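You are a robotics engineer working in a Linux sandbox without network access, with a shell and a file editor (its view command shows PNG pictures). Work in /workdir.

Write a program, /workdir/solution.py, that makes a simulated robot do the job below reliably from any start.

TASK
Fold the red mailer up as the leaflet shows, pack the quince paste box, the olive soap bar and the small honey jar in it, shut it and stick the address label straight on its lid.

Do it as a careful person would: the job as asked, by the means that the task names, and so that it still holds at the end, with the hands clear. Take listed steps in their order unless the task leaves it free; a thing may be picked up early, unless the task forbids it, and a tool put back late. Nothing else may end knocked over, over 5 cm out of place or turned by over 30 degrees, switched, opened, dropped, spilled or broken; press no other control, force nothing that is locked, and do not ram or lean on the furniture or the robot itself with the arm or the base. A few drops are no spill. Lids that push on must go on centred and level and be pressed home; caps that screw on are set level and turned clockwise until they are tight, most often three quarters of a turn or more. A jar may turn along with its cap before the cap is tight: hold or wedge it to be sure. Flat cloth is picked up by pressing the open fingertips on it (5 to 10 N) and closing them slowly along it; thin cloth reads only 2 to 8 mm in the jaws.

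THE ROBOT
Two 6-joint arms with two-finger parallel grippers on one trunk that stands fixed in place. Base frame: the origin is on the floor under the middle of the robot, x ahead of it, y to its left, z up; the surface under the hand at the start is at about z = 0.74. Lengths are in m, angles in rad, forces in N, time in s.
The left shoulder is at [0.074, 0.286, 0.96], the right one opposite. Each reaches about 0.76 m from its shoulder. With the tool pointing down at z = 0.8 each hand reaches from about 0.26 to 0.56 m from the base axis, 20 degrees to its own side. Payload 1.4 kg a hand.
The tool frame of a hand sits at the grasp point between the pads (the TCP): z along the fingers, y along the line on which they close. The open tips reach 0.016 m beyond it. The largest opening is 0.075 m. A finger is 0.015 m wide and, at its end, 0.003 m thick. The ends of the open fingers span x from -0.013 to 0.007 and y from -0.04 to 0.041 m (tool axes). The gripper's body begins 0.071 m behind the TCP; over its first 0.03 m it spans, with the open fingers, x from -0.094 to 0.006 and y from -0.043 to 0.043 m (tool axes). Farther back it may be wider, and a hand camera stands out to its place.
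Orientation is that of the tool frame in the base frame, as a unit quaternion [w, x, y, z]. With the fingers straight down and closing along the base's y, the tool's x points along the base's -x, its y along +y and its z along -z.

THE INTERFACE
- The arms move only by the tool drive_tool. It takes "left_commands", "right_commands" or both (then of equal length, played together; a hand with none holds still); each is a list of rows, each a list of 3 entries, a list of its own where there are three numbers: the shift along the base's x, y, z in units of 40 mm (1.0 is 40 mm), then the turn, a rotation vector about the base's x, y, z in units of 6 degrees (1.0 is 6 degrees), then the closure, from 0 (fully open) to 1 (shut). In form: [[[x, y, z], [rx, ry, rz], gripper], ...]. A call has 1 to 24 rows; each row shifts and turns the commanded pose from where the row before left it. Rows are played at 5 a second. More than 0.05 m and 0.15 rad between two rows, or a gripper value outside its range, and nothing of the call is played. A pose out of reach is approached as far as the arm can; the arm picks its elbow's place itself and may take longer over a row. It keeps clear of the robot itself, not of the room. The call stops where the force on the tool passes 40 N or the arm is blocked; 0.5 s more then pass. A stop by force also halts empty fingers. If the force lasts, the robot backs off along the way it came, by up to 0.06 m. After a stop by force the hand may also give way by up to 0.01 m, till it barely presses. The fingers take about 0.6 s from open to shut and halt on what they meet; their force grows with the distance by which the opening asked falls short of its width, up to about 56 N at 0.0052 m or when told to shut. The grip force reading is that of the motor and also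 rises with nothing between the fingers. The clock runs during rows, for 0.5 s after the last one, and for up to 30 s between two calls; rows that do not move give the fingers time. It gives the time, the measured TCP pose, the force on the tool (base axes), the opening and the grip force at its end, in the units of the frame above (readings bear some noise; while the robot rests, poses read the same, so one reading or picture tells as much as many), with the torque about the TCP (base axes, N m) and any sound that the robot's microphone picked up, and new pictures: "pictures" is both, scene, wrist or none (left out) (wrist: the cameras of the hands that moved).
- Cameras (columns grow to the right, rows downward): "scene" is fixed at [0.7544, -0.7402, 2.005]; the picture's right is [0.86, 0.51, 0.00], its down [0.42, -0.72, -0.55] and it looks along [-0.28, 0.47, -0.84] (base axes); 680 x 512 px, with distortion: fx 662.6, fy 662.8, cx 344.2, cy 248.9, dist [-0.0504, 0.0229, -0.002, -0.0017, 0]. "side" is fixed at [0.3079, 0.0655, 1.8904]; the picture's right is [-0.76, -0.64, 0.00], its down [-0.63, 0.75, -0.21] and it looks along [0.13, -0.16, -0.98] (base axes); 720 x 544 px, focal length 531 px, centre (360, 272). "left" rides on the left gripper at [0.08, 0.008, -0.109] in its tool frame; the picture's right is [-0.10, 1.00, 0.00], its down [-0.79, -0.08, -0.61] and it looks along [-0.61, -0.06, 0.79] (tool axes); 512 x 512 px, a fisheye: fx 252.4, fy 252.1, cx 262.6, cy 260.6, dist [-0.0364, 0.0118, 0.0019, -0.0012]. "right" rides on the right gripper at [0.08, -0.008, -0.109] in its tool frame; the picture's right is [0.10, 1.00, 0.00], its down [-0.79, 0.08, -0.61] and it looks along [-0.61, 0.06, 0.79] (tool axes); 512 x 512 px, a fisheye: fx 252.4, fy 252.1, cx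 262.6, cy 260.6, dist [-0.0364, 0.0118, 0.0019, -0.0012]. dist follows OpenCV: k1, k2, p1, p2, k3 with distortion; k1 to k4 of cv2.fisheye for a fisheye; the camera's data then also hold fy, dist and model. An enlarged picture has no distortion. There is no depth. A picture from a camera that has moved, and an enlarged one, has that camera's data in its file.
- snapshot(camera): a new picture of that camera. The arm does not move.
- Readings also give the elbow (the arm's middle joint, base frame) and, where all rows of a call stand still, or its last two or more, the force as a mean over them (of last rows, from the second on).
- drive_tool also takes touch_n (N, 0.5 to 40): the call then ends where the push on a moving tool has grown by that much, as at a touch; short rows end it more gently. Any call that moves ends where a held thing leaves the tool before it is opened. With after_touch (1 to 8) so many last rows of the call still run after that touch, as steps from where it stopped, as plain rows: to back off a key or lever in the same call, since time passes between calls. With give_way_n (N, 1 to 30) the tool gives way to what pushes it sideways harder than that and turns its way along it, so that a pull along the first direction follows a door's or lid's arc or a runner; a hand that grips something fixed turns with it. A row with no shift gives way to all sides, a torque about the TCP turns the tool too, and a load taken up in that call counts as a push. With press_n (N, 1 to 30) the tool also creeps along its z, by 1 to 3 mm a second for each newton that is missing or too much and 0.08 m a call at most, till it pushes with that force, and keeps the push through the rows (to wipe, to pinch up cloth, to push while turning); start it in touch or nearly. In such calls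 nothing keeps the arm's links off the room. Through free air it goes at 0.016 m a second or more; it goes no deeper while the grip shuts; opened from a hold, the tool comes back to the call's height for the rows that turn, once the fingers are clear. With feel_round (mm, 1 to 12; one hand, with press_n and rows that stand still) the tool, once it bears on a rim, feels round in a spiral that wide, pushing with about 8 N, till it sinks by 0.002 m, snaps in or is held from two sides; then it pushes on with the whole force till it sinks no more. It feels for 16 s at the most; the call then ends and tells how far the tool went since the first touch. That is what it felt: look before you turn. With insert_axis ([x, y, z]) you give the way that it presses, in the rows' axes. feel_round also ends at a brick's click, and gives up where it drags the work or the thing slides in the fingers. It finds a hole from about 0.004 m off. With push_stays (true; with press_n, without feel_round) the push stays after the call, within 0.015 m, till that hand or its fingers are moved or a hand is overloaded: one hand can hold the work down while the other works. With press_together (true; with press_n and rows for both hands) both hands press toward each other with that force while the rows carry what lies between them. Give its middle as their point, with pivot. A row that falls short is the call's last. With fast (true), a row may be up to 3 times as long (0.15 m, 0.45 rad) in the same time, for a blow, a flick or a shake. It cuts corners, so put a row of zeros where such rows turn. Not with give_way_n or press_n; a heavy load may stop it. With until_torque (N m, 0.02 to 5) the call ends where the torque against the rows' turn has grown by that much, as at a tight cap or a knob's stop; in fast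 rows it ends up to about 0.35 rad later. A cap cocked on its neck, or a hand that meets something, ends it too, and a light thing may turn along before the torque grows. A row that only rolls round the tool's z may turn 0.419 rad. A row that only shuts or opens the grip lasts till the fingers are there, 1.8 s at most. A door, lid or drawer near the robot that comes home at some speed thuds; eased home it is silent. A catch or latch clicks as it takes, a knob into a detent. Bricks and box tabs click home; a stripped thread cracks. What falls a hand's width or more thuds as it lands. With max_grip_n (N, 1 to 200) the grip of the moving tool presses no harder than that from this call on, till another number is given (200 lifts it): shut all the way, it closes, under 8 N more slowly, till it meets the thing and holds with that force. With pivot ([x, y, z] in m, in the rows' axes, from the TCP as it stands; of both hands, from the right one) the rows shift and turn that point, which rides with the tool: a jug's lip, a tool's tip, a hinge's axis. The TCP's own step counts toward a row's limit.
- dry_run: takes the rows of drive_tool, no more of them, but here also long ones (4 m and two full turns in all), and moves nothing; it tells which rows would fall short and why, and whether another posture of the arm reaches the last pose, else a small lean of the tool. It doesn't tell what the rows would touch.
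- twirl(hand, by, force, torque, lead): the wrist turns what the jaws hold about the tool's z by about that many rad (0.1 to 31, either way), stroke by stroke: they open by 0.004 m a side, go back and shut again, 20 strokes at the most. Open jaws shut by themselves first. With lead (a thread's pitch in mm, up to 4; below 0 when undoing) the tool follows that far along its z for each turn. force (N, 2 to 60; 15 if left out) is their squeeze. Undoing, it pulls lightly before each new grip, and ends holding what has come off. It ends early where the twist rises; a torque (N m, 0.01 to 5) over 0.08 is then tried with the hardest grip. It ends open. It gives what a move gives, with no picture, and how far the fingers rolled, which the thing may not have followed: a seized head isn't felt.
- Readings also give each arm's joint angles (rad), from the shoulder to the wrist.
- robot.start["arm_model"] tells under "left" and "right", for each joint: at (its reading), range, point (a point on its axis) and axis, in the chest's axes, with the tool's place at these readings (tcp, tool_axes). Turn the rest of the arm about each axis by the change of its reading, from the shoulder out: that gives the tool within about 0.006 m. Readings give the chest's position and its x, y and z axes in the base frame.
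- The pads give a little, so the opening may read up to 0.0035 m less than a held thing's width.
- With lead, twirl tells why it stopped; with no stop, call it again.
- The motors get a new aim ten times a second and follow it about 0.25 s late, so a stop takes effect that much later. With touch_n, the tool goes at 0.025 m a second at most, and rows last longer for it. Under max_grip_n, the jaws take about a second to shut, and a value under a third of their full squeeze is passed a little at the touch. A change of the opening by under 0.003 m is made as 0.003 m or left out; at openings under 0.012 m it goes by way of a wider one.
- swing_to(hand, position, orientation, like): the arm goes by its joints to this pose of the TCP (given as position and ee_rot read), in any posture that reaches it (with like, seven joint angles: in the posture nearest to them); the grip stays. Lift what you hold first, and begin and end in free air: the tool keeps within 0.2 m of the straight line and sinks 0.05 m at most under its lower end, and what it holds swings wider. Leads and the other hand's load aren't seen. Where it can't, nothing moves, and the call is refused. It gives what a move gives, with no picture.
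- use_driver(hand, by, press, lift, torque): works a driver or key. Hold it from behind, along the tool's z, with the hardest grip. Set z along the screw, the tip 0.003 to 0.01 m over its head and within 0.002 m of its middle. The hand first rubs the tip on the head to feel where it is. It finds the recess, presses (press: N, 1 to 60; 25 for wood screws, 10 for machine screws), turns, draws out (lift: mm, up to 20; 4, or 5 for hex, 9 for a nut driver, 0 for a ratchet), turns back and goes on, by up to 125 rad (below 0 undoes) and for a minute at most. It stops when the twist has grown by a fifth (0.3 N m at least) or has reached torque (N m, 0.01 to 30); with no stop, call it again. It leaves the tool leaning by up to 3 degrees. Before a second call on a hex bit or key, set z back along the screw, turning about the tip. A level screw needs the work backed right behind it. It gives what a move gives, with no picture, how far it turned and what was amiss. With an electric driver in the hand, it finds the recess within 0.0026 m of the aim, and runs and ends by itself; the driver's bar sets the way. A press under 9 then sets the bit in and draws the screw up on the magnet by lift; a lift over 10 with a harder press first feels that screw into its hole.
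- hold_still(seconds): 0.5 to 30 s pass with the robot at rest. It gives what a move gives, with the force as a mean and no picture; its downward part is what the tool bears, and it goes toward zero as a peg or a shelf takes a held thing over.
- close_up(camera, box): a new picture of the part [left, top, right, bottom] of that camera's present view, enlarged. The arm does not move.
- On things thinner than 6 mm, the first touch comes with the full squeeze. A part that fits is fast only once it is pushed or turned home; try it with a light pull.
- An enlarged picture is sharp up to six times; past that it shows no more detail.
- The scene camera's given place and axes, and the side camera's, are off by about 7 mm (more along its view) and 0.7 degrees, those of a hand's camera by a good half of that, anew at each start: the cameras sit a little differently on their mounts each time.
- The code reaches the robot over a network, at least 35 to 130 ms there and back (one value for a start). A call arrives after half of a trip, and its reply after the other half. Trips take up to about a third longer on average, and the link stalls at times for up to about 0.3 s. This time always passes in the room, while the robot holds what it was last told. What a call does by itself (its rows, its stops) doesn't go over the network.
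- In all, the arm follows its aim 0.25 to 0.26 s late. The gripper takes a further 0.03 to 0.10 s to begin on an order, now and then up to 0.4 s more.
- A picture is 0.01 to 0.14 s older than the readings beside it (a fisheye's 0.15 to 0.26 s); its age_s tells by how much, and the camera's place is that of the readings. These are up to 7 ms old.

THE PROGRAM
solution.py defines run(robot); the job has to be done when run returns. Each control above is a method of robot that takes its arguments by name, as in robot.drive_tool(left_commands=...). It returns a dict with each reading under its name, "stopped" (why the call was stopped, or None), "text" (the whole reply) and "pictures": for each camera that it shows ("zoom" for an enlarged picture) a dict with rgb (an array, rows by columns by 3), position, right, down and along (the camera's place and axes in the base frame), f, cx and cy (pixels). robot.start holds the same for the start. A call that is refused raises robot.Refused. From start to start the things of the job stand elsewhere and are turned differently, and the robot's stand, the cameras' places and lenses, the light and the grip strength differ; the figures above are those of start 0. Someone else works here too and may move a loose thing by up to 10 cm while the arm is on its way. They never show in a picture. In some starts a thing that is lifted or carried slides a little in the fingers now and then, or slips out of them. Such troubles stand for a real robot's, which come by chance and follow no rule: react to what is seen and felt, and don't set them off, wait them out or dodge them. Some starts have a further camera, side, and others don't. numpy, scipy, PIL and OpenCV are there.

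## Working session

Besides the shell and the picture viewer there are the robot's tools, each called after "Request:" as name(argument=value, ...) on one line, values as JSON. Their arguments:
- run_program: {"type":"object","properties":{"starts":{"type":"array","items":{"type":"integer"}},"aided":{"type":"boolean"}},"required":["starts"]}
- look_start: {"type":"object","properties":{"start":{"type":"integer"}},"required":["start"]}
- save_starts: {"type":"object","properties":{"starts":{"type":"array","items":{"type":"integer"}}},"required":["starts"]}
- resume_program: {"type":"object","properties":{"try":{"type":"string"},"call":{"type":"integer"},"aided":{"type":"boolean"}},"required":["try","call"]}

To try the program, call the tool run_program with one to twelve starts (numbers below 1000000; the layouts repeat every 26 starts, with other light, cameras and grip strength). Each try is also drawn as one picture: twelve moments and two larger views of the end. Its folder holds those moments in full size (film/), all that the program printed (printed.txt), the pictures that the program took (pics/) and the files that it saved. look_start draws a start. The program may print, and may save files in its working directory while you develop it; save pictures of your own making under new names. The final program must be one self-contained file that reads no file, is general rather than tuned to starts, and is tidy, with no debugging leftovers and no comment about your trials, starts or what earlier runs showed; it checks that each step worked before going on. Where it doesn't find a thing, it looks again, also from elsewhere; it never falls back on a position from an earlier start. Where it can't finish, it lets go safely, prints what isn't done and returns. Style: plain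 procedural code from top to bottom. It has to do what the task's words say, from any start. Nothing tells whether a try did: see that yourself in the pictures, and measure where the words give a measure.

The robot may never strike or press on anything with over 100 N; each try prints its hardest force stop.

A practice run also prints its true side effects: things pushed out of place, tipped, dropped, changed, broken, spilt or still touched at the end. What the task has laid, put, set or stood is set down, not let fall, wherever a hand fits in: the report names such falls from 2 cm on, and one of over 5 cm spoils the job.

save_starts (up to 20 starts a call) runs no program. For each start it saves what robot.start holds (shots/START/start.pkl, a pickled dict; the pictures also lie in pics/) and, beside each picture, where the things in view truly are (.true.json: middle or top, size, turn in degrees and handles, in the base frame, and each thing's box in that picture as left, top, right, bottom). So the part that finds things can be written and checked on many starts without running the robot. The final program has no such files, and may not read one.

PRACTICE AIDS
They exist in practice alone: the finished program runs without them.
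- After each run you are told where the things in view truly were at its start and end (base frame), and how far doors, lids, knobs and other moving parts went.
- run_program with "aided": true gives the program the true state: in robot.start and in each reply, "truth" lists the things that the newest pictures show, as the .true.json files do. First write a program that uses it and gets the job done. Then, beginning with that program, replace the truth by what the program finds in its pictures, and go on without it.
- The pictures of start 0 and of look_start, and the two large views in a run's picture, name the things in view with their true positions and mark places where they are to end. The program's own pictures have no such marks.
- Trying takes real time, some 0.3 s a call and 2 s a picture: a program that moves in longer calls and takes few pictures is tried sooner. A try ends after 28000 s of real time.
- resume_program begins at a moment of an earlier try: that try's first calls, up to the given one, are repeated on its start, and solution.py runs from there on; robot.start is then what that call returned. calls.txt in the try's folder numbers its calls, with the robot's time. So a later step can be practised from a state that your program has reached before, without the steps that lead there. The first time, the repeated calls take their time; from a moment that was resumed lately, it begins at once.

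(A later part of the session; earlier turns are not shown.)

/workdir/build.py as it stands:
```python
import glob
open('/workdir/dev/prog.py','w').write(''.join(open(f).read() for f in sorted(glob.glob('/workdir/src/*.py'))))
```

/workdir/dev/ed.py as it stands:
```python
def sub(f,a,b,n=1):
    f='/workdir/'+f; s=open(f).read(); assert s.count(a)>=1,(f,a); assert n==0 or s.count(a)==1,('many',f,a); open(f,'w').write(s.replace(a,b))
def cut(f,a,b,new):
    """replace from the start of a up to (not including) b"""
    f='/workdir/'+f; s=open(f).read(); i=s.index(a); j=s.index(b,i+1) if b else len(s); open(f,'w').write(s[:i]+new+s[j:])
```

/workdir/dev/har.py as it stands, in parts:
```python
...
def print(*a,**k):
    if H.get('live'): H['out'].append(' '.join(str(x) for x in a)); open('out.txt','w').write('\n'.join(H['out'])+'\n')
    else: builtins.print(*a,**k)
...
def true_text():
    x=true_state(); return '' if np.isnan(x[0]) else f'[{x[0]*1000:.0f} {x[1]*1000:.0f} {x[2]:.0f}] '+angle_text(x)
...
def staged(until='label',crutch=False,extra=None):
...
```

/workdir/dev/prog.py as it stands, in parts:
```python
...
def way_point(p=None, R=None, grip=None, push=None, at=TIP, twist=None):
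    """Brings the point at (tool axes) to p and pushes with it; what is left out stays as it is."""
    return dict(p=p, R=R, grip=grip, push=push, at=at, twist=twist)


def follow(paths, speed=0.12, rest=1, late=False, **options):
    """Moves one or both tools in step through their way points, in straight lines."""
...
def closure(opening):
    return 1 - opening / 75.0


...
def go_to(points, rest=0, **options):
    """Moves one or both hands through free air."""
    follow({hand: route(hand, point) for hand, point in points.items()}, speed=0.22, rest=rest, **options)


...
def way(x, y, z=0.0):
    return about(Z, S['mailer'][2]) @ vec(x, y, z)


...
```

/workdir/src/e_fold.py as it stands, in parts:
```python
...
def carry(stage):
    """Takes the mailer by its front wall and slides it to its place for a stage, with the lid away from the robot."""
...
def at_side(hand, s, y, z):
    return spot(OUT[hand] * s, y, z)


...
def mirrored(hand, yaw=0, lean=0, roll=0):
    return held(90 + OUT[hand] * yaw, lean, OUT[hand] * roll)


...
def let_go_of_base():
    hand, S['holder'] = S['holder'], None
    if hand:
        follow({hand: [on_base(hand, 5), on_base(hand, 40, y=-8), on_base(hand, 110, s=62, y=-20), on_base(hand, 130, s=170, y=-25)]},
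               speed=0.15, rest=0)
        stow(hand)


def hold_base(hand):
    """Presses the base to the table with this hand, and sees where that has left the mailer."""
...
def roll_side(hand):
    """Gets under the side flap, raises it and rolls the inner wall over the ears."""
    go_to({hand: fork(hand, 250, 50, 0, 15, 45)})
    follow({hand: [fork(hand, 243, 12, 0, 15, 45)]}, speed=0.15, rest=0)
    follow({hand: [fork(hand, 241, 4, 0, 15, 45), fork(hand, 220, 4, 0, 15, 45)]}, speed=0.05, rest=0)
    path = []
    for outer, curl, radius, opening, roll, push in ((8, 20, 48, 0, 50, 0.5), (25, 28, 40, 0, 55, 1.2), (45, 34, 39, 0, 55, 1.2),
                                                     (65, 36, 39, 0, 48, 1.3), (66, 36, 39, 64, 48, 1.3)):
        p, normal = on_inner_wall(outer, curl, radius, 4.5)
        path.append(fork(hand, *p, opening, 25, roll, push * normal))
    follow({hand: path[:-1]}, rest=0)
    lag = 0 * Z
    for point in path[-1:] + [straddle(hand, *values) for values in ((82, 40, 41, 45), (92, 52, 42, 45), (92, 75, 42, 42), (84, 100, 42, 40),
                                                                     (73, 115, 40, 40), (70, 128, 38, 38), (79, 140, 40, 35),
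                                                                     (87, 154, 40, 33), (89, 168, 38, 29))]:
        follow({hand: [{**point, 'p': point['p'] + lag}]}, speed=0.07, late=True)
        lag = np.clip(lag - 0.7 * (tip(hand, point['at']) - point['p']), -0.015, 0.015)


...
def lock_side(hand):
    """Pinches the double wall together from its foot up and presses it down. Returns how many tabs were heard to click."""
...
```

Request:
run_program(starts=[0,9,12], aided=true)

```text
start 0: the program ran to its end; ended at 791 s after 410 calls; force stops 1, the hardest at 40 N; side effects: none; picture: runs/081_start0/film.png
truly, at the start (base frame, m): red mailer middle [0.453, -0.154, 0.741], turned 24.0 degrees; quince paste box middle [0.344, 0.191, 0.749], turned 38.0 degrees; red mailer inside top [0.452, -0.15, 0.743], turned 24.0 degrees; olive soap bar middle [0.383, 0.371, 0.749], turned -172.0 degrees; small honey jar middle [0.367, -0.42, 0.759], turned -92.0 degrees; address label middle [0.514, -0.346, 0.815], turned -90.0 degrees; red mailer left lid wing middle [0.278, -0.028, 0.741], turned to 0.0 degrees (shut 90.0, open 0.0); red mailer tuck flap middle [0.344, 0.096, 0.741], turned to -0.0 degrees (shut 90.0, open 0.0); red mailer lid middle [0.379, 0.015, 0.741], turned to -0.0 degrees (shut 90.0, open 0.0); red mailer left wall top middle [0.302, -0.22, 0.741], turned to 0.0 degrees (shut 90.0, open 0.0); red mailer left inner wall middle [0.271, -0.233, 0.741], turned to -0.0 degrees (shut 90.0, open 0.0); red mailer left back ear middle [0.304, -0.119, 0.741], turned to 0.0 degrees (shut 90.0, open 0.0); red mailer left outer wall middle [0.334, -0.206, 0.741], turned to -0.0 degrees (shut 90.0, open 0.0); red mailer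 back wall middle [0.416, -0.068, 0.741], turned to -0.0 degrees (shut 90.0, open 0.0); red mailer right lid wing middle [0.48, 0.061, 0.741], turned to 0.0 degrees (shut 90.0, open 0.0); red mailer left front ear middle [0.378, -0.287, 0.741], turned to -0.0 degrees (shut 90.0, open 0.0)
truly, at the end (base frame, m): red mailer middle [0.465, 0.05, 0.741], turned -84.0 degrees; quince paste box middle [0.344, 0.454, 0.749], turned 0.0 degrees; red mailer inside top [0.469, 0.05, 0.743], turned -84.0 degrees; olive soap bar middle [0.446, 0.395, 0.749], turned -180.0 degrees; small honey jar middle [0.367, -0.42, 0.759], turned -92.0 degrees; address label middle [0.514, -0.346, 0.815], turned -90.0 degrees; red mailer left wall top middle [0.452, 0.187, 0.794], turned to 32.0 degrees (shut 90.0, open 0.0); red mailer left inner wall middle [0.454, 0.159, 0.809], turned to 74.2 degrees (shut 90.0, open 0.0); red mailer left front ear middle [0.419, 0.138, 0.774], turned to 95.3 degrees (shut 90.0, open 0.0); red mailer left outer wall middle [0.453, 0.167, 0.766], turned to 51.4 degrees (shut 90.0, open 0.0); red mailer left lid wing middle [0.533, 0.167, 0.864], turned to 0.1 degrees (shut 90.0, open 0.0); red mailer left back ear middle [0.492, 0.15, 0.774], turned to 84.4 degrees (shut 90.0, open 0.0); label feeder middle [0.555, -0.346, 0.777], turned -90.0 degrees; red mailer right inner wall middle [0.484, -0.147, 0.751], turned to 17.0 degrees (shut 90.0, open 0.0); red mailer front wall middle [0.401, 0.043, 0.773], turned to 84.9 degrees (shut 90.0, open 0.0); red mailer right wall top middle [0.481, -0.115, 0.742], turned to -0.1 degrees (shut 90.0, open 0.0)
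truly, parts that move: red mailer left lid wing turns from 90 (shut) to 0 (open) degrees: 0 at the start, 0 to 0.1 on the way, 0.1 at the end; red mailer tuck flap turns from 90 (shut) to 0 (open) degrees: -0 at the start, -0 to 12.6 on the way, 10.6 at the end; red mailer lid turns from 90 (shut) to 0 (open) degrees: -0 at the start, -19.8 to 9.7 on the way, -7.3 at the end; red mailer left wall top turns from 90 (shut) to 0 (open) degrees: 0 at the start, -0.4 to 59.7 on the way, 32 at the end; red mailer left inner wall turns from 90 (shut) to 0 (open) degrees: -0 at the start, -0 to 127.1 on the way, 74.2 at the end; red mailer left back ear turns from 90 (shut) to 0 (open) degrees: 0 at the start, -77.3 to 149.6 on the way, 84.4 at the end; red mailer left outer wall turns from 90 (shut) to 0 (open) degrees: -0 at the start, -0.3 to 91.6 on the way, 51.4 at the end; red mailer back wall turns from 90 (shut) to 0 (open) degrees: -0 at the start, -0.1 to 160.8 on the way, 85.2 at the end
Trouble('the left wall does not lock')

start 9: the program ran to its end; ended at 905 s after 485 calls; force stops 0; side effects: none; picture: runs/081_start9/film.png
truly, at the start (base frame, m): red mailer middle [0.554, -0.001, 0.741], turned 65.0 degrees; quince paste box middle [0.501, 0.35, 0.749], turned 169.0 degrees; red mailer inside top [0.55, 0.0, 0.743], turned 65.0 degrees; olive soap bar middle [0.68, 0.29, 0.749], turned 136.0 degrees; small honey jar middle [0.423, -0.263, 0.759], turned 22.0 degrees; address label middle [0.667, -0.373, 0.815], turned -55.0 degrees; red mailer left lid wing middle [0.339, -0.021, 0.741], turned to 0.0 degrees (shut 90.0, open 0.0); red mailer left back ear middle [0.418, -0.072, 0.741], turned to 0.0 degrees (shut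 90.0, open 0.0); red mailer left inner wall middle [0.468, -0.181, 0.741], turned to 0.0 degrees (shut 90.0, open 0.0); red mailer left wall top middle [0.483, -0.15, 0.741], turned to 0.0 degrees (shut 90.0, open 0.0); red mailer left outer wall middle [0.498, -0.119, 0.741], turned to 0.0 degrees (shut 90.0, open 0.0); red mailer lid middle [0.387, 0.078, 0.741], turned to -0.0 degrees (shut 90.0, open 0.0); red mailer back wall middle [0.469, 0.039, 0.741], turned to -0.0 degrees (shut 90.0, open 0.0); red mailer tuck flap middle [0.308, 0.116, 0.741], turned to -0.0 degrees (shut 90.0, open 0.0); red mailer left front ear middle [0.584, -0.151, 0.741], turned to -0.0 degrees (shut 90.0, open 0.0); red mailer right lid wing middle [0.434, 0.178, 0.741], turned to 0.0 degrees (shut 90.0, open 0.0)
truly, at the end (base frame, m): red mailer middle [0.479, 0.03, 0.741], turned -91.0 degrees; quince paste box middle [0.506, 0.419, 0.749], turned 180.0 degrees; red mailer inside top [0.483, 0.03, 0.743], turned -91.0 degrees; olive soap bar middle [0.68, 0.29, 0.749], turned 136.0 degrees; small honey jar middle [0.385, -0.3, 0.759], turned 17.0 degrees; address label middle [0.667, -0.373, 0.815], turned -55.0 degrees; red mailer left wall top middle [0.481, 0.169, 0.794], turned to 43.1 degrees (shut 90.0, open 0.0); red mailer left inner wall middle [0.481, 0.139, 0.808], turned to 66.1 degrees (shut 90.0, open 0.0); red mailer left front ear middle [0.444, 0.126, 0.774], turned to 88.7 degrees (shut 90.0, open 0.0); red mailer left outer wall middle [0.481, 0.149, 0.766], turned to 50.5 degrees (shut 90.0, open 0.0); red mailer right inner wall middle [0.477, -0.168, 0.747], turned to 10.1 degrees (shut 90.0, open 0.0); red mailer left lid wing middle [0.559, 0.14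, 0.864], turned to 0.0 degrees (shut 90.0, open 0.0); red mailer right wall top middle [0.477, -0.134, 0.742], turned to -0.0 degrees (shut 90.0, open 0.0); red mailer left back ear middle [0.517, 0.128, 0.774], turned to 83.4 degrees (shut 90.0, open 0.0); red mailer right front ear middle [0.441, -0.062, 0.774], turned to 94.4 degrees (shut 90.0, open 0.0); red mailer right outer wall middle [0.478, -0.1, 0.742], turned to 0.1 degrees (shut 90.0, open 0.0)
truly, parts that move: red mailer left lid wing turns from 90 (shut) to 0 (open) degrees: 0 at the start, 0 to 0 on the way, 0 at the end; red mailer left back ear turns from 90 (shut) to 0 (open) degrees: 0 at the start, -77.3 to 145.9 on the way, 83.4 at the end; red mailer left inner wall turns from 90 (shut) to 0 (open) degrees: 0 at the start, -2 to 110.9 on the way, 66.1 at the end; red mailer left wall top turns from 90 (shut) to 0 (open) degrees: 0 at the start, -2.5 to 78.1 on the way, 43.1 at the end; red mailer left outer wall turns from 90 (shut) to 0 (open) degrees: 0 at the start, -0.6 to 91.1 on the way, 50.5 at the end; red mailer lid turns from 90 (shut) to 0 (open) degrees: -0 at the start, -19.3 to 9.6 on the way, -6.8 at the end; red mailer back wall turns from 90 (shut) to 0 (open) degrees: -0 at the start, -0.1 to 160.8 on the way, 85.7 at the end; red mailer tuck flap turns from 90 (shut) to 0 (open) degrees: -0 at the start, -0 to 13.6 on the way, 10.9 at the end
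Trouble('the left wall does not lock')

start 12: the program ran to its end; ended at 1008 s after 542 calls; force stops 0; side effects: none; picture: runs/081_start12/film.png
truly, at the start (base frame, m): red mailer middle [0.482, -0.04, 0.741], turned 130.0 degrees; quince paste box middle [0.461, 0.26, 0.749], turned 135.0 degrees; red mailer inside top [0.479, -0.042, 0.743], turned 130.0 degrees; olive soap bar middle [0.297, 0.283, 0.749], turned 57.0 degrees; small honey jar middle [0.417, -0.441, 0.759], turned -49.0 degrees; address label middle [0.523, -0.316, 0.815], turned -128.0 degrees; red mailer lid middle [0.341, -0.159, 0.741], turned to -0.0 degrees (shut 90.0, open 0.0); red mailer tuck flap middle [0.274, -0.216, 0.741], turned to -0.0 degrees (shut 90.0, open 0.0); red mailer right lid wing middle [0.269, -0.075, 0.741], turned to 0.0 degrees (shut 90.0, open 0.0); red mailer right inner wall middle [0.353, 0.112, 0.741], turned to 0.0 degrees (shut 90.0, open 0.0); red mailer back wall middle [0.411, -0.1, 0.741], turned to -0.0 degrees (shut 90.0, open 0.0); red mailer right wall top middle [0.375, 0.086, 0.741], turned to 0.0 degrees (shut 90.0, open 0.0); red mailer right back ear middle [0.333, -0.006, 0.741], turned to 0.0 degrees (shut 90.0, open 0.0); red mailer right outer wall middle [0.398, 0.059, 0.741], turned to 0.0 degrees (shut 90.0, open 0.0); red mailer left lid wing middle [0.412, -0.244, 0.741], turned to 0.0 degrees (shut 90.0, open 0.0); red mailer left back ear middle [0.491, -0.192, 0.741], turned to 0.0 degrees (shut 90.0, open 0.0)
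truly, at the end (base frame, m): red mailer middle [0.476, 0.028, 0.741], turned -89.0 degrees; quince paste box middle [0.469, 0.437, 0.749], turned -180.0 degrees; red mailer inside top [0.48, 0.028, 0.743], turned -89.0 degrees; olive soap bar middle [0.317, 0.395, 0.749], turned 0.0 degrees; small honey jar middle [0.417, -0.441, 0.759], turned -49.0 degrees; address label middle [0.523, -0.316, 0.815], turned -128.0 degrees; red mailer left wall top middle [0.474, 0.166, 0.794], turned to 34.7 degrees (shut 90.0, open 0.0); red mailer left inner wall middle [0.474, 0.137, 0.809], turned to 72.2 degrees (shut 90.0, open 0.0); red mailer left front ear middle [0.44, 0.123, 0.772], turned to 89.5 degrees (shut 90.0, open 0.0); red mailer left outer wall middle [0.474, 0.146, 0.766], turned to 51.6 degrees (shut 90.0, open 0.0); red mailer right inner wall middle [0.479, -0.17, 0.749], turned to 13.2 degrees (shut 90.0, open 0.0); label feeder middle [0.555, -0.341, 0.777], turned -128.0 degrees; red mailer left lid wing middle [0.554, 0.14, 0.864], turned to 0.1 degrees (shut 90.0, open 0.0); red mailer right wall top middle [0.478, -0.137, 0.742], turned to 0.0 degrees (shut 90.0, open 0.0); red mailer left back ear middle [0.511, 0.127, 0.774], turned to 83.4 degrees (shut 90.0, open 0.0); red mailer right front ear middle [0.443, -0.066, 0.772], turned to 91.8 degrees (shut 90.0, open 0.0)
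truly, parts that move: red mailer lid turns from 90 (shut) to 0 (open) degrees: -0 at the start, -19.8 to 9.6 on the way, -7.4 at the end; red mailer tuck flap turns from 90 (shut) to 0 (open) degrees: -0 at the start, -0 to 40.3 on the way, 13.3 at the end; red mailer right lid wing turns from 90 (shut) to 0 (open) degrees: 0 at the start, 0 to 0.1 on the way, 0.1 at the end; red mailer right inner wall turns from 90 (shut) to 0 (open) degrees: 0 at the start, 0 to 36.5 on the way, 13.2 at the end; red mailer back wall turns from 90 (shut) to 0 (open) degrees: -0 at the start, -0.2 to 160.7 on the way, 85 at the end; red mailer right wall top turns from 90 (shut) to 0 (open) degrees: 0 at the start, -0.1 to 6.3 on the way, 0 at the end; red mailer right back ear turns from 90 (shut) to 0 (open) degrees: 0 at the start, -77.1 to 148.8 on the way, 83.4 at the end; red mailer right outer wall turns from 90 (shut) to 0 (open) degrees: 0 at the start, -0.1 to 0.3 on the way, 0.1 at the end
Trouble('the left wall does not lock')
```

```bash
cd /workdir; for s in 0 9 12; do echo == $s; grep -v found runs/081_start$s/out.txt | cut -c1-130 | sed -n '5,60p' | sed 's/ n[0-9]* 0\.[89][0-9]//; s/raise_back_wall\/bend_tuck_and_front/bend/; s/fold_ears\/hold_base/hold/'; done
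```

```text
== 0
117 move_blank e(-1 1 -0.1)  [444 -69 24] 
129 move_blank e(-1 -0 0.6)  [424 -8 23] 
147 move_blank e(-1 0 0.6)  [413 2 7] 
  !! call 158 turn_blank:1221 row 6 (right hand): the arm was blocked (hand on something outsi 
  back_off raise_walls
168 raise_walls e(-2 -0 0.3) LT+11 LI-10 [399 1 1] 
   crutch
  !! call 179 lift_edge:1269 row 5 (right hand): the held thing left the tool; the commanded  
196 bend e(-0 -1 0.1)  [398 9 1] F=16 tk=10
218 raise_back_wall e(-1 -2 -0.2)  [399 9 1] B=96 lb=-43 lid=-7
239 raise_front_wall e(-0 -0 0.6)  [401 14 3] F=95 lf=-44
== ck walls call 240 t=457.8 real=518
256 carry e(1 0 0.5)  [463 37 -90] F=89 rf=-44 rb=-43
272 bend_inner_wall e(0 1 0.8)  [465 27 -90] LI=18
  !! call 283 lift_edge:1269 row 5 (right hand): the held thing left the tool; the commanded  
289 bend_inner_wall e(0 -0 0.9)  [465 41 -90] RI=17
298 hold e(1 1 0.5)  [465 41 -90] B=86
313 fold_ears e(1 1 0.2)  [467 41 -89] F=85 B=82 rf=91
319 hold e(-1 1 0.5)  [467 41 -89] rb=88
328 hold e(-1 0 0.7)  [467 41 -89] 
346 fold_ears e(0 -0 0.1)  [468 41 -89] F=83 lf=95
== ck ears call 347 t=652.4 real=725
  !! call 362 lock_side:1520 row 8 (left hand): the force on the tool passed its limit at 40  [[-0.7, 1.3, 2.1], [-0.9, -0.1, 2.0]
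  back_off lock_sides
372 lock_sides n369 0.72 e(1 -1 -0.3) lf-27 lb-73 LO+51 LT-32 LI-42 lid-5 [464 50 -84] lf=90 lb=84 LO=51 LT=16 LI=70
   crutch
379 fold_side/hold_base n164 0.76 e(2 -2 1.1)  [464 50 -84] 
409 fold_side e(-0 -0 -0.2) lf-5 LT+29 LI-20 [465 50 -84] lf=95 LT=32 LI=74
   crutch
lock_sides:1783>persist:1179 Trouble('the left wall does not lock')
== ck z call 410 t=791.1 real=910
== 9
116 move_blank e(-0 -0 0.6)  [492 22 64] 
128 move_blank e(0 -0 0.2)  [466 30 65] 
147 move_blank e(-0 -0 0.8)  [429 16 20] 
164 move_blank e(-0 -1 0.4)  [426 16 16] 
174 move_blank e(-1 -1 0.1)  [410 23 8] 
191 move_blank e(-0 -1 0.4)  [400 20 1] 
203 move_blank e(-1 -1 0.5)  [410 4 1] 
  edge missed
  edge missed
230 bend e(-0 -2 0.5)  [405 -7 2] F=10
  edge missed
245 bend e(-0 -1 0.5)  [405 -5 2] tk=10
268 raise_back_wall e(0 -2 0.4)  [405 -5 2] B=96 lb=-43 lid=-6
292 raise_front_wall e(-0 -1 -0.1)  [408 0 5] F=95 lf=-43
== ck walls call 293 t=542.5 real=571
309 carry e(1 -0 0.5)  [471 36 -90] F=88 rf=-42 rb=-43
325 bend_inner_wall e(0 -1 0.7)  [472 31 -90] LI=17
  !! call 336 lift_edge:1269 row 5 (right hand): the held thing left the tool; the commanded  
342 bend_inner_wall e(1 -0 0.5)  [473 36 -90] 
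351 hold e(1 1 0.3)  [473 36 -90] B=87
370 fold_ears e(1 1 -0.2)  [474 36 -89] F=83 B=82 rf=95
376 hold e(-0 0 -0.0)  [474 36 -89] rb=84
383 hold e(1 0 0.1)  [474 36 -89] RI=10
402 fold_ears e(1 -0 0.3)  [477 35 -90] lf=95
== ck ears call 403 t=743.0 real=799
408 fold_side/hold_base n378 0.77 e(-1 -0 0.0)  [477 35 -90] lb=82
417 fold_side/hold_base e(1 -0 0.2)  [477 35 -90] 
447 fold_side e(-0 -1 -0.2) lf+8 LT+35 LI-39 [478 32 -90] lf=89 LO=51 LT=43 LI=65
   crutch
454 fold_side/hold_base e(1 -0 0.1) F-4 [478 32 -90] B=85
484 fold_side e(0 -0 0.5) LT+36 LI-40 [479 30 -91] 
   crutch
lock_sides:1783>persist:1179 Trouble('the left wall does not lock')
== ck z call 485 t=905.1 real=1010
== 12
118 move_blank e(1 0 -0.2)  [480 19 129] 
130 move_blank e(1 1 -0.7)  [458 78 129] 
140 move_blank e(1 -0 -0.7)  [453 95 129] 
159 move_blank e(0 0 -0.5)  [435 39 65] 
178 move_blank e(-0 1 -0.6)  [412 32 38] 
197 move_blank e(0 2 0.4)  [395 36 18] 
208 move_blank e(-0 1 -0.0)  [422 20 18] 
226 move_blank e(0 1 -0.2)  [414 25 9] 
241 move_blank e(0 1 0.3)  [407 23 4] 
  edge missed
  edge missed
268 bend e(-0 1 -0.0)  [405 15 3] F=11
  !! call 279 lift_edge:1269 row 5 (left hand): the held thing left the tool; the commanded p 
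284 bend e(-0 0 0.0)  [404 10 3] tk=16
306 raise_back_wall e(-0 -1 -0.2)  [404 10 3] B=96 lb=-43 lid=-7 tk=13
329 raise_front_wall e(-1 -0 -0.3)  [409 27 12] F=54 B=94
350 raise_front_wall e(-1 1 -0.2)  [409 27 12] F=96 lf=-44
== ck walls call 351 t=651.6 real=709
368 carry e(1 1 -0.2)  [469 37 -90] F=90 rf=-42 rb=-42
384 bend_inner_wall e(0 -0 -0.7)  [470 29 -89] LI=16
400 bend_inner_wall e(1 -1 0.0)  [471 32 -90] 
408 hold e(1 -0 -0.2)  [471 32 -90] B=82
426 fold_ears e(2 -1 -1.0)  [473 33 -88] F=85 rf=92
432 hold e(0 -0 -0.8)  [473 33 -88] rb=84
441 hold e(-1 -0 -0.7)  [474 33 -88] RI=13
459 fold_ears e(0 0 -0.4) F-5 [475 32 -89] lf=95
== ck ears call 460 t=850.1 real=953
465 fold_side/hold_base e(-0 -0 -0.5) F-5 [475 32 -89] lb=83
473 fold_side/hold_base e(0 0 -0.5) F-6 [475 32 -89] 
503 fold_side e(0 -0 -0.7) lf+5 LT+28 LI-32 [475 30 -89] lf=90 LO=52 LT=35 LI=70
   crutch
511 fold_side/hold_base e(-0 0 -0.6) F-5 [476 30 -89] 
541 fold_side e(-0 0 -0.6) LT+20 LI-23 [476 28 -89] LI=72
   crutch
lock_sides:1783>persist:1179 Trouble('the left wall does not lock')
== ck z call 542 t=1008.4 real=1125
```

```bash
cd /workdir; python3 dev/lg.py 081_start9 418 443 F,B,LO,LT,LI,lf,lb | cut -c1-130; python3 dev/lg.py 081_start0 351 362 F,B,LO,LT,LI,lf,lb | cut -c1-130;
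```

```text
418 stow r(58 -7 2)e(-0 -5 -4)w0 F=82 B=84 lf=95
419 roll_side l(-252 -2 44)e(-1 -7 -7)w0 LI=16
420 roll_side l(-243 -1 10)e(-1 -6 -4)w0 
421 roll_side l(-228 4 5)e(-8 -1 -2)w0 
422 roll_side l(-123 3 108)e(1 -2 -1)w0 lb=85 LO=64 LT=9 LI=30
423 roll_side l(-143 3 82)e(3 -1 -1)w64 lb=86 LO=69 LT=6 LI=26
424 roll_side l(-107 -2 75)e(-0 -6 -8)w64 lb=89 LO=87 LI=25
425 roll_side l(-86 2 74)e(-4 -7 -7)w64 lf=96 lb=98 LO=91 LT=14 LI=38
426 roll_side l(-79 4 67)e(-5 -5 -7)w61 LT=31 LI=44
427 roll_side l(-78 6 63)e(-0 -4 -4)w54 lf=95 lb=90 LO=90 LT=40 LI=49
428 roll_side l(-86 6 61)e(7 -3 1)w47 lb=89 LO=86 LT=43 LI=53
429 roll_side l(-91 6 55)e(11 -3 4)w40 LO=84 LT=53 LI=59
430 roll_side l(-82 6 44)e(15 -1 3)w37 lf=94 lb=90 LO=90 LT=70 LI=61
431 roll_side l(-84 8 37)e(16 1 5)w28 F=83 lf=90 lb=89 LO=89 LT=77 LI=73
432 roll_side l(-88 9 34)e(18 3 7)w20 lb=90 LT=78 LI=86
433 lock_side l(-85 -5 5)e(-2 -10 -3)w34 r(59 -4 4)e(-0 -5 -5)w0 lf=89 lb=89 LT=77 LI=83
434 lock_side l(-93 -4 9)e(3 -5 -0)w8 r(56 -4 5)e(0 -4 -4)w0 lf=90 lb=90 LO=90 LT=70 LI=110
435 lock_side l(-95 -0 23)e(1 -1 -5)w17 LT=69 LI=109
436 lock_side l(-93 -0 23)e(3 -1 -4)w8 LT=70 LI=110
437 lock_side l(-94 -2 19)e(2 -6 -8)w9 
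438 lock_side l(-93 2 26)e(2 -2 -1)w26 lf=89 lb=89 LO=89 LT=67 LI=102
439 lock_side l(-94 5 80)e(0 -1 -4)w0 lb=82 LO=53 LT=43 LI=65
440 lock_side l(-95 -0 67)e(-1 -6 -4)w0 LO=51 LT=45 LI=73
441 lock_side l(-93 7 115)e(1 0 -1)w0 B=85 lb=83 LT=43 LI=65
442 lock_side l(-207 -21 128)e(-4 5 -3)w0 
443 let_go_of_ l(-204 -25 128)e(-2 1 -3)w0 r(169 -12 135)e(-0 5 -0)w0 
351 roll_side l(-119 3 108)e(5 -2 -0)w0 r(60 -5 5)e(2 -4 -2)w0 F=83 B=81 lf=95 lb=84 LO=67 LT=8 LI=30
352 roll_side l(-143 4 81)e(2 -1 -2)w64 lb=85 LO=69 LT=6 LI=27
353 roll_side l(-105 -3 75)e(2 -6 -9)w64 lb=89 LO=89 LT=5 LI=25
354 roll_side l(-83 3 74)e(1 -6 -8)w64 lf=103 lb=99 LO=92 LT=14 LI=39
355 roll_side l(-79 4 68)e(-1 -5 -8)w61 LT=26 LI=46
356 roll_side l(-77 5 63)e(4 -5 -4)w54 lf=95 lb=90 LO=90 LT=31 LI=58
357 roll_side l(-87 5 60)e(10 -5 -1)w48 lb=89 LO=88 LT=30 LI=66
358 roll_side l(-93 5 53)e(13 -5 1)w42 lb=88 LO=85 LT=31 LI=86
359 roll_side l(-83 6 46)e(17 -3 2)w36 lb=90 LO=90 LT=30 LI=101
360 roll_side l(-84 8 36)e(16 -0 3)w29 lf=90 LT=28 LI=121
361 roll_side l(-87 9 35)e(19 2 6)w20 LT=36 LI=125
362 lock_side l(-85 1 7)e(-2 -4 -1)w34 r(59 -2 8)e(-1 -3 -1)w0 LT=32
```

```bash
cd /workdir; grep -n "roll\|lock" runs/078_start13/out.txt | head -5 | cut -c1-100; python3 dev/lg.py 078_start13 360 392 F,B,LO,LT,LI | cut -c1-110 | grep -v "stow\|observe"; grep -n "def lock\|def close_side\|def seat\|def side" -A22 dev/fold.py | grep -v "^--" | sed -n 1,5p; python3 dev/lg.py 081_start12 481 493 F,B,LO,LT,LI | cut -c1-110
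```

```text
13:  !! call 377 roll_side:1500 stopped in row 2 (left hand): the held thing left the tool; the comm
27:    STAGES=[('cal',lambda:P.calibrate(9))]+[(k,lambda f=f:getattr(P,f)()) for k,f in dict(clear='
29:  File "/workdir/dev/prog.py", line 1778, in lock_sides
30:    persist(f'the {hand} wall does not lock', lambda: hand in S['locked'], fold_side, hand, tries
34: Trouble('the left wall does not lock')
360 seat_ears l(-93 -21 32) r(59 -3 2) F=92 B=89
361 seat_ears l(-92 -19 26) LI=16
362 seat_ears l(-92 1 103) 
366 roll_side l(-252 4 48) 
367 roll_side l(-240 1 11) 
368 roll_side l(-225 5 5) 
369 roll_side l(-124 4 106) LO=66 LT=8 LI=26
370 roll_side l(-146 3 82) LO=69 LT=6 LI=24
371 roll_side l(-104 1 74) LO=90 LI=23
372 roll_side l(-84 4 74) LT=18 LI=37
373 roll_side l(-80 5 66) LT=38 LI=38
374 roll_side l(-75 6 59) LT=59 LI=39
375 roll_side l(-76 5 52) F=91 LT=67 LI=49
376 roll_side l(-81 6 43) LT=69 LI=72
377 roll_side l(-88 7 39) r(56 1 8) LT=70 LI=93
378 roll_side l(-86 7 38) r(59 -6 1) 
379 lock_side l(-82 -6 5) r(58 -1 5) LO=88 LT=67 LI=90
380 lock_side l(-93 -4 9) LO=90 LT=69 LI=111
381 lock_side l(-91 2 21) LT=64 LI=109
382 lock_side l(-93 1 22) LI=116
383 lock_side l(-93 -2 19) 
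384 lock_side l(-92 1 22) LT=61 LI=109
385 lock_side l(-90 5 80) LO=56 LT=39 LI=68
386 lock_side l(-90 1 66) r(56 -1 6) LO=54 LT=42 LI=77
387 lock_side l(-90 10 114) LT=39 LI=68
388 lock_side l(-201 -23 133) 
389 let_go_of_ l(-197 -27 133) r(174 -24 129) LO=52
159:def side_point(outer,top,inner,r,off=4.5):
160-    n=heading(outer+top+inner+90)
161-    return vec(98.3,1.5)+63*heading(outer)+6.7*heading(outer+top)+r*heading(outer+top+inner)-off*n,n
162-def fork(hand,s,z,opening,lean,roll,push=(0,0),y=-3):
163-    at=corner(lean)+OUT[hand]*opening/2*MM*Y
481 roll_side l(-85 4 74)e(-3 -6 -9)w64 r(59 -6 4)e(-0 -6 -2)w0 F=84 B=83 LO=91 LT=14 LI=39
482 roll_side l(-79 6 67)e(-3 -4 -9)w61 LT=30 LI=45
483 roll_side l(-78 7 63)e(1 -3 -6)w54 LO=90 LT=36 LI=53
484 roll_side l(-87 7 62)e(8 -2 -0)w47 LO=86 LT=37 LI=58
485 roll_side l(-90 8 57)e(13 -0 5)w41 LO=87 LT=42 LI=65
486 roll_side l(-83 8 46)e(17 2 6)w38 LO=90 LT=57 LI=74
487 roll_side l(-85 8 36)e(16 3 6)w28 LO=88 LT=63 LI=89
488 roll_side l(-88 8 32)e(18 5 6)w19 LO=89 LI=102
489 lock_side l(-86 -5 5)e(-3 -10 -2)w34 r(59 -4 7)e(-0 -4 -2)w0 LT=60
490 lock_side l(-93 -4 9)e(3 -6 -0)w8 r(57 -5 8)e(1 -4 -1)w0 LO=90 LT=64 LI=116
491 lock_side l(-96 0 21)e(1 -2 -6)w16 LT=60 LI=117
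492 lock_side LI=119
493 lock_side l(-95 -3 18)e(1 -7 -9)w9 LT=61
```

```bash
cd /workdir; python3 - <<'E'
import sys; sys.path.insert(0,'dev')
from ed import *
f='src/e_fold.py'
sub(f,"""(92, 75, 42, 42), (84, 100, 42, 40),
                                                                     (73, 115, 40, 40), (70, 128, 38, 38), (79, 140, 40, 35),
                                                                     (87, 154, 40, 33), (89, 168, 38, 29))]:""",
"""(92, 75, 42, 42), (92, 100, 42, 40),
                                                                     (91, 125, 41, 37), (89, 150, 40, 33), (89, 168, 38, 29))]:""")
sub(f,"def fork(",'''def seat_ear(hand, end):
    """Draws the back (end 1) or front (end -1) wall upright by an ear, which stands too high for the side wall otherwise."""
    R = mirrored(hand, 0, 30, 5) if end > 0 else mirrored(hand, 0, 15, 12)
    at = lambda y, z, opening, push=0 * Z: way_point(at_side(hand, 95, end * y, z), R, closure(opening), push)
    go_to({hand: at(10, 100, 45)})
    follow({hand: [at(30, 65, 45), at(30, 40, 45)]}, speed=0.1, rest=0)
    follow({hand: [at(30, 40, 0)]}, rest=3, max_grip_n=6)
    follow({hand: [at(24, 29, 0, way(0, -end, -4))]}, speed=0.04, rest=4)
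    follow({hand: [at(24, 29, 45)]}, speed=0.05, rest=2, max_grip_n=200)
    follow({hand: [at(10, 100, 45)]}, speed=0.15, rest=0)


def fork(''')
E
python3 build.py; cat > solution.py <<'E'
import sys
sys.path.insert(0,'/workdir/dev')
from har import *
def extra():
    P.carry('ears'); print('after carry',true_text())
    P.hold_base('right'); P.seat_ear('left',1); print('after seat',true_text())
    P.roll_side('left'); print('heard',P.lock_side('left')); P.let_go_of_base(); print(true_text())
run=staged('ears',crutch=True,extra=extra)
E
```

```text
(no output)
```

Request:
resume_program(try="081_start9", call=403, aided=true)

```text
start 9: the program ran to its end; ended at 850 s after 53 calls; force stops 0; side effects: none; picture: runs/082_start9/film.png
truly, at the start (base frame, m): red mailer middle [0.554, -0.001, 0.741], turned 65.0 degrees; quince paste box middle [0.501, 0.35, 0.749], turned 169.0 degrees; red mailer inside top [0.55, 0.0, 0.743], turned 65.0 degrees; olive soap bar middle [0.68, 0.29, 0.749], turned 136.0 degrees; small honey jar middle [0.423, -0.263, 0.759], turned 22.0 degrees; address label middle [0.667, -0.373, 0.815], turned -55.0 degrees; red mailer left lid wing middle [0.339, -0.021, 0.741], turned to 0.0 degrees (shut 90.0, open 0.0); red mailer left back ear middle [0.418, -0.072, 0.741], turned to 0.0 degrees (shut 90.0, open 0.0); red mailer left inner wall middle [0.468, -0.181, 0.741], turned to 0.0 degrees (shut 90.0, open 0.0); red mailer left wall top middle [0.483, -0.15, 0.741], turned to 0.0 degrees (shut 90.0, open 0.0); red mailer left outer wall middle [0.498, -0.119, 0.741], turned to 0.0 degrees (shut 90.0, open 0.0); red mailer lid middle [0.387, 0.078, 0.741], turned to -0.0 degrees (shut 90.0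, open 0.0); red mailer back wall middle [0.469, 0.039, 0.741], turned to -0.0 degrees (shut 90.0, open 0.0); red mailer tuck flap middle [0.308, 0.116, 0.741], turned to -0.0 degrees (shut 90.0, open 0.0); red mailer left front ear middle [0.584, -0.151, 0.741], turned to -0.0 degrees (shut 90.0, open 0.0); red mailer right lid wing middle [0.434, 0.178, 0.741], turned to 0.0 degrees (shut 90.0, open 0.0)
truly, at the end (base frame, m): red mailer middle [0.473, 0.039, 0.741], turned -90.0 degrees; quince paste box middle [0.506, 0.419, 0.749], turned 180.0 degrees; red mailer inside top [0.477, 0.039, 0.743], turned -90.0 degrees; olive soap bar middle [0.68, 0.29, 0.749], turned 136.0 degrees; small honey jar middle [0.385, -0.3, 0.759], turned 17.0 degrees; address label middle [0.667, -0.373, 0.815], turned -55.0 degrees; red mailer left wall top middle [0.474, 0.135, 0.805], turned to 87.9 degrees (shut 90.0, open 0.0); red mailer left lid wing middle [0.548, 0.149, 0.864], turned to -1.5 degrees (shut 90.0, open 0.0); red mailer left front ear middle [0.439, 0.135, 0.773], turned to 89.5 degrees (shut 90.0, open 0.0); red mailer left outer wall middle [0.474, 0.138, 0.773], turned to 89.5 degrees (shut 90.0, open 0.0); red mailer left inner wall middle [0.474, 0.131, 0.774], turned to 91.5 degrees (shut 90.0, open 0.0); red mailer left back ear middle [0.509, 0.134, 0.773], turned to 89.5 degrees (shut 90.0, open 0.0); red mailer front wall middle [0.411, 0.04, 0.773], turned to 88.2 degrees (shut 90.0, open 0.0); red mailer lid middle [0.547, 0.039, 0.864], turned to -7.6 degrees (shut 90.0, open 0.0); red mailer tuck flap middle [0.556, 0.039, 0.951], turned to 10.9 degrees (shut 90.0, open 0.0); red mailer back wall middle [0.536, 0.039, 0.773], turned to 88.1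 degrees (shut 90.0, open 0.0)
truly, parts that move: red mailer left lid wing turns from 90 (shut) to 0 (open) degrees: 0 at the start, -2 to 0 on the way, -1.5 at the end; red mailer left back ear turns from 90 (shut) to 0 (open) degrees: 0 at the start, -77.3 to 145.9 on the way, 89.5 at the end; red mailer left inner wall turns from 90 (shut) to 0 (open) degrees: 0 at the start, -2 to 106 on the way, 91.5 at the end; red mailer left wall top turns from 90 (shut) to 0 (open) degrees: 0 at the start, -2.5 to 97.5 on the way, 87.9 at the end; red mailer left outer wall turns from 90 (shut) to 0 (open) degrees: 0 at the start, -0.6 to 90.4 on the way, 89.5 at the end; red mailer lid turns from 90 (shut) to 0 (open) degrees: -0 at the start, -19.3 to 9.6 on the way, -7.6 at the end; red mailer back wall turns from 90 (shut) to 0 (open) degrees: -0 at the start, -0.1 to 160.8 on the way, 88.1 at the end; red mailer tuck flap turns from 90 (shut) to 0 (open) degrees: -0 at the start, -0 to 13.6 on the way, 10.9 at the end
done ears
```

```bash
cd /workdir; cat runs/082_start9/out.txt | tail -60; wc -l src/*.py; cat solution.py
```

```text
resumed /workdir/runs/081_start9/ck_ears.pkl
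418 carry n551 0.93 e(0 -0 0.1)  [471 40 -90] F=89 lf=95 rf=95 lb=82 rb=84 LI=16 lid=-7 tk=11
after carry [471 40 -90] F=89 lf=95 rf=95 lb=82 rb=84 LI=16 RI=10 lid=-7 tk=11
425 hold_base n249 0.95 e(3 -1 0.4)  [471 40 -90] B=84 RI=10
after seat [471 40 -90] F=89 B=90 lf=95 rf=95 lb=82 rb=84 LI=16 lid=-8 lw=-2
  ~~ call 452 lock_side:1540 heard: click, click
heard 2
[473 39 -90] F=88 B=88 lf=90 rf=94 lb=90 rb=84 LO=90 LT=88 LI=92 RI=10 lid=-8 lw=-2 tk=11
== ck z call 456 t=849.6 real=110
  385 src/a_core.py
  343 src/b_vision.py
  140 src/c_flat.py
  229 src/d_goods.py
  463 src/e_fold.py
  202 src/f_shut.py
   47 src/h_run.py
 1809 total
import sys
sys.path.insert(0,'/workdir/dev')
from har import *
def extra():
    P.carry('ears'); print('after carry',true_text())
    P.hold_base('right'); P.seat_ear('left',1); print('after seat',true_text())
    P.roll_side('left'); print('heard',P.lock_side('left')); P.let_go_of_base(); print(true_text())
run=staged('ears',crutch=True,extra=extra)
```

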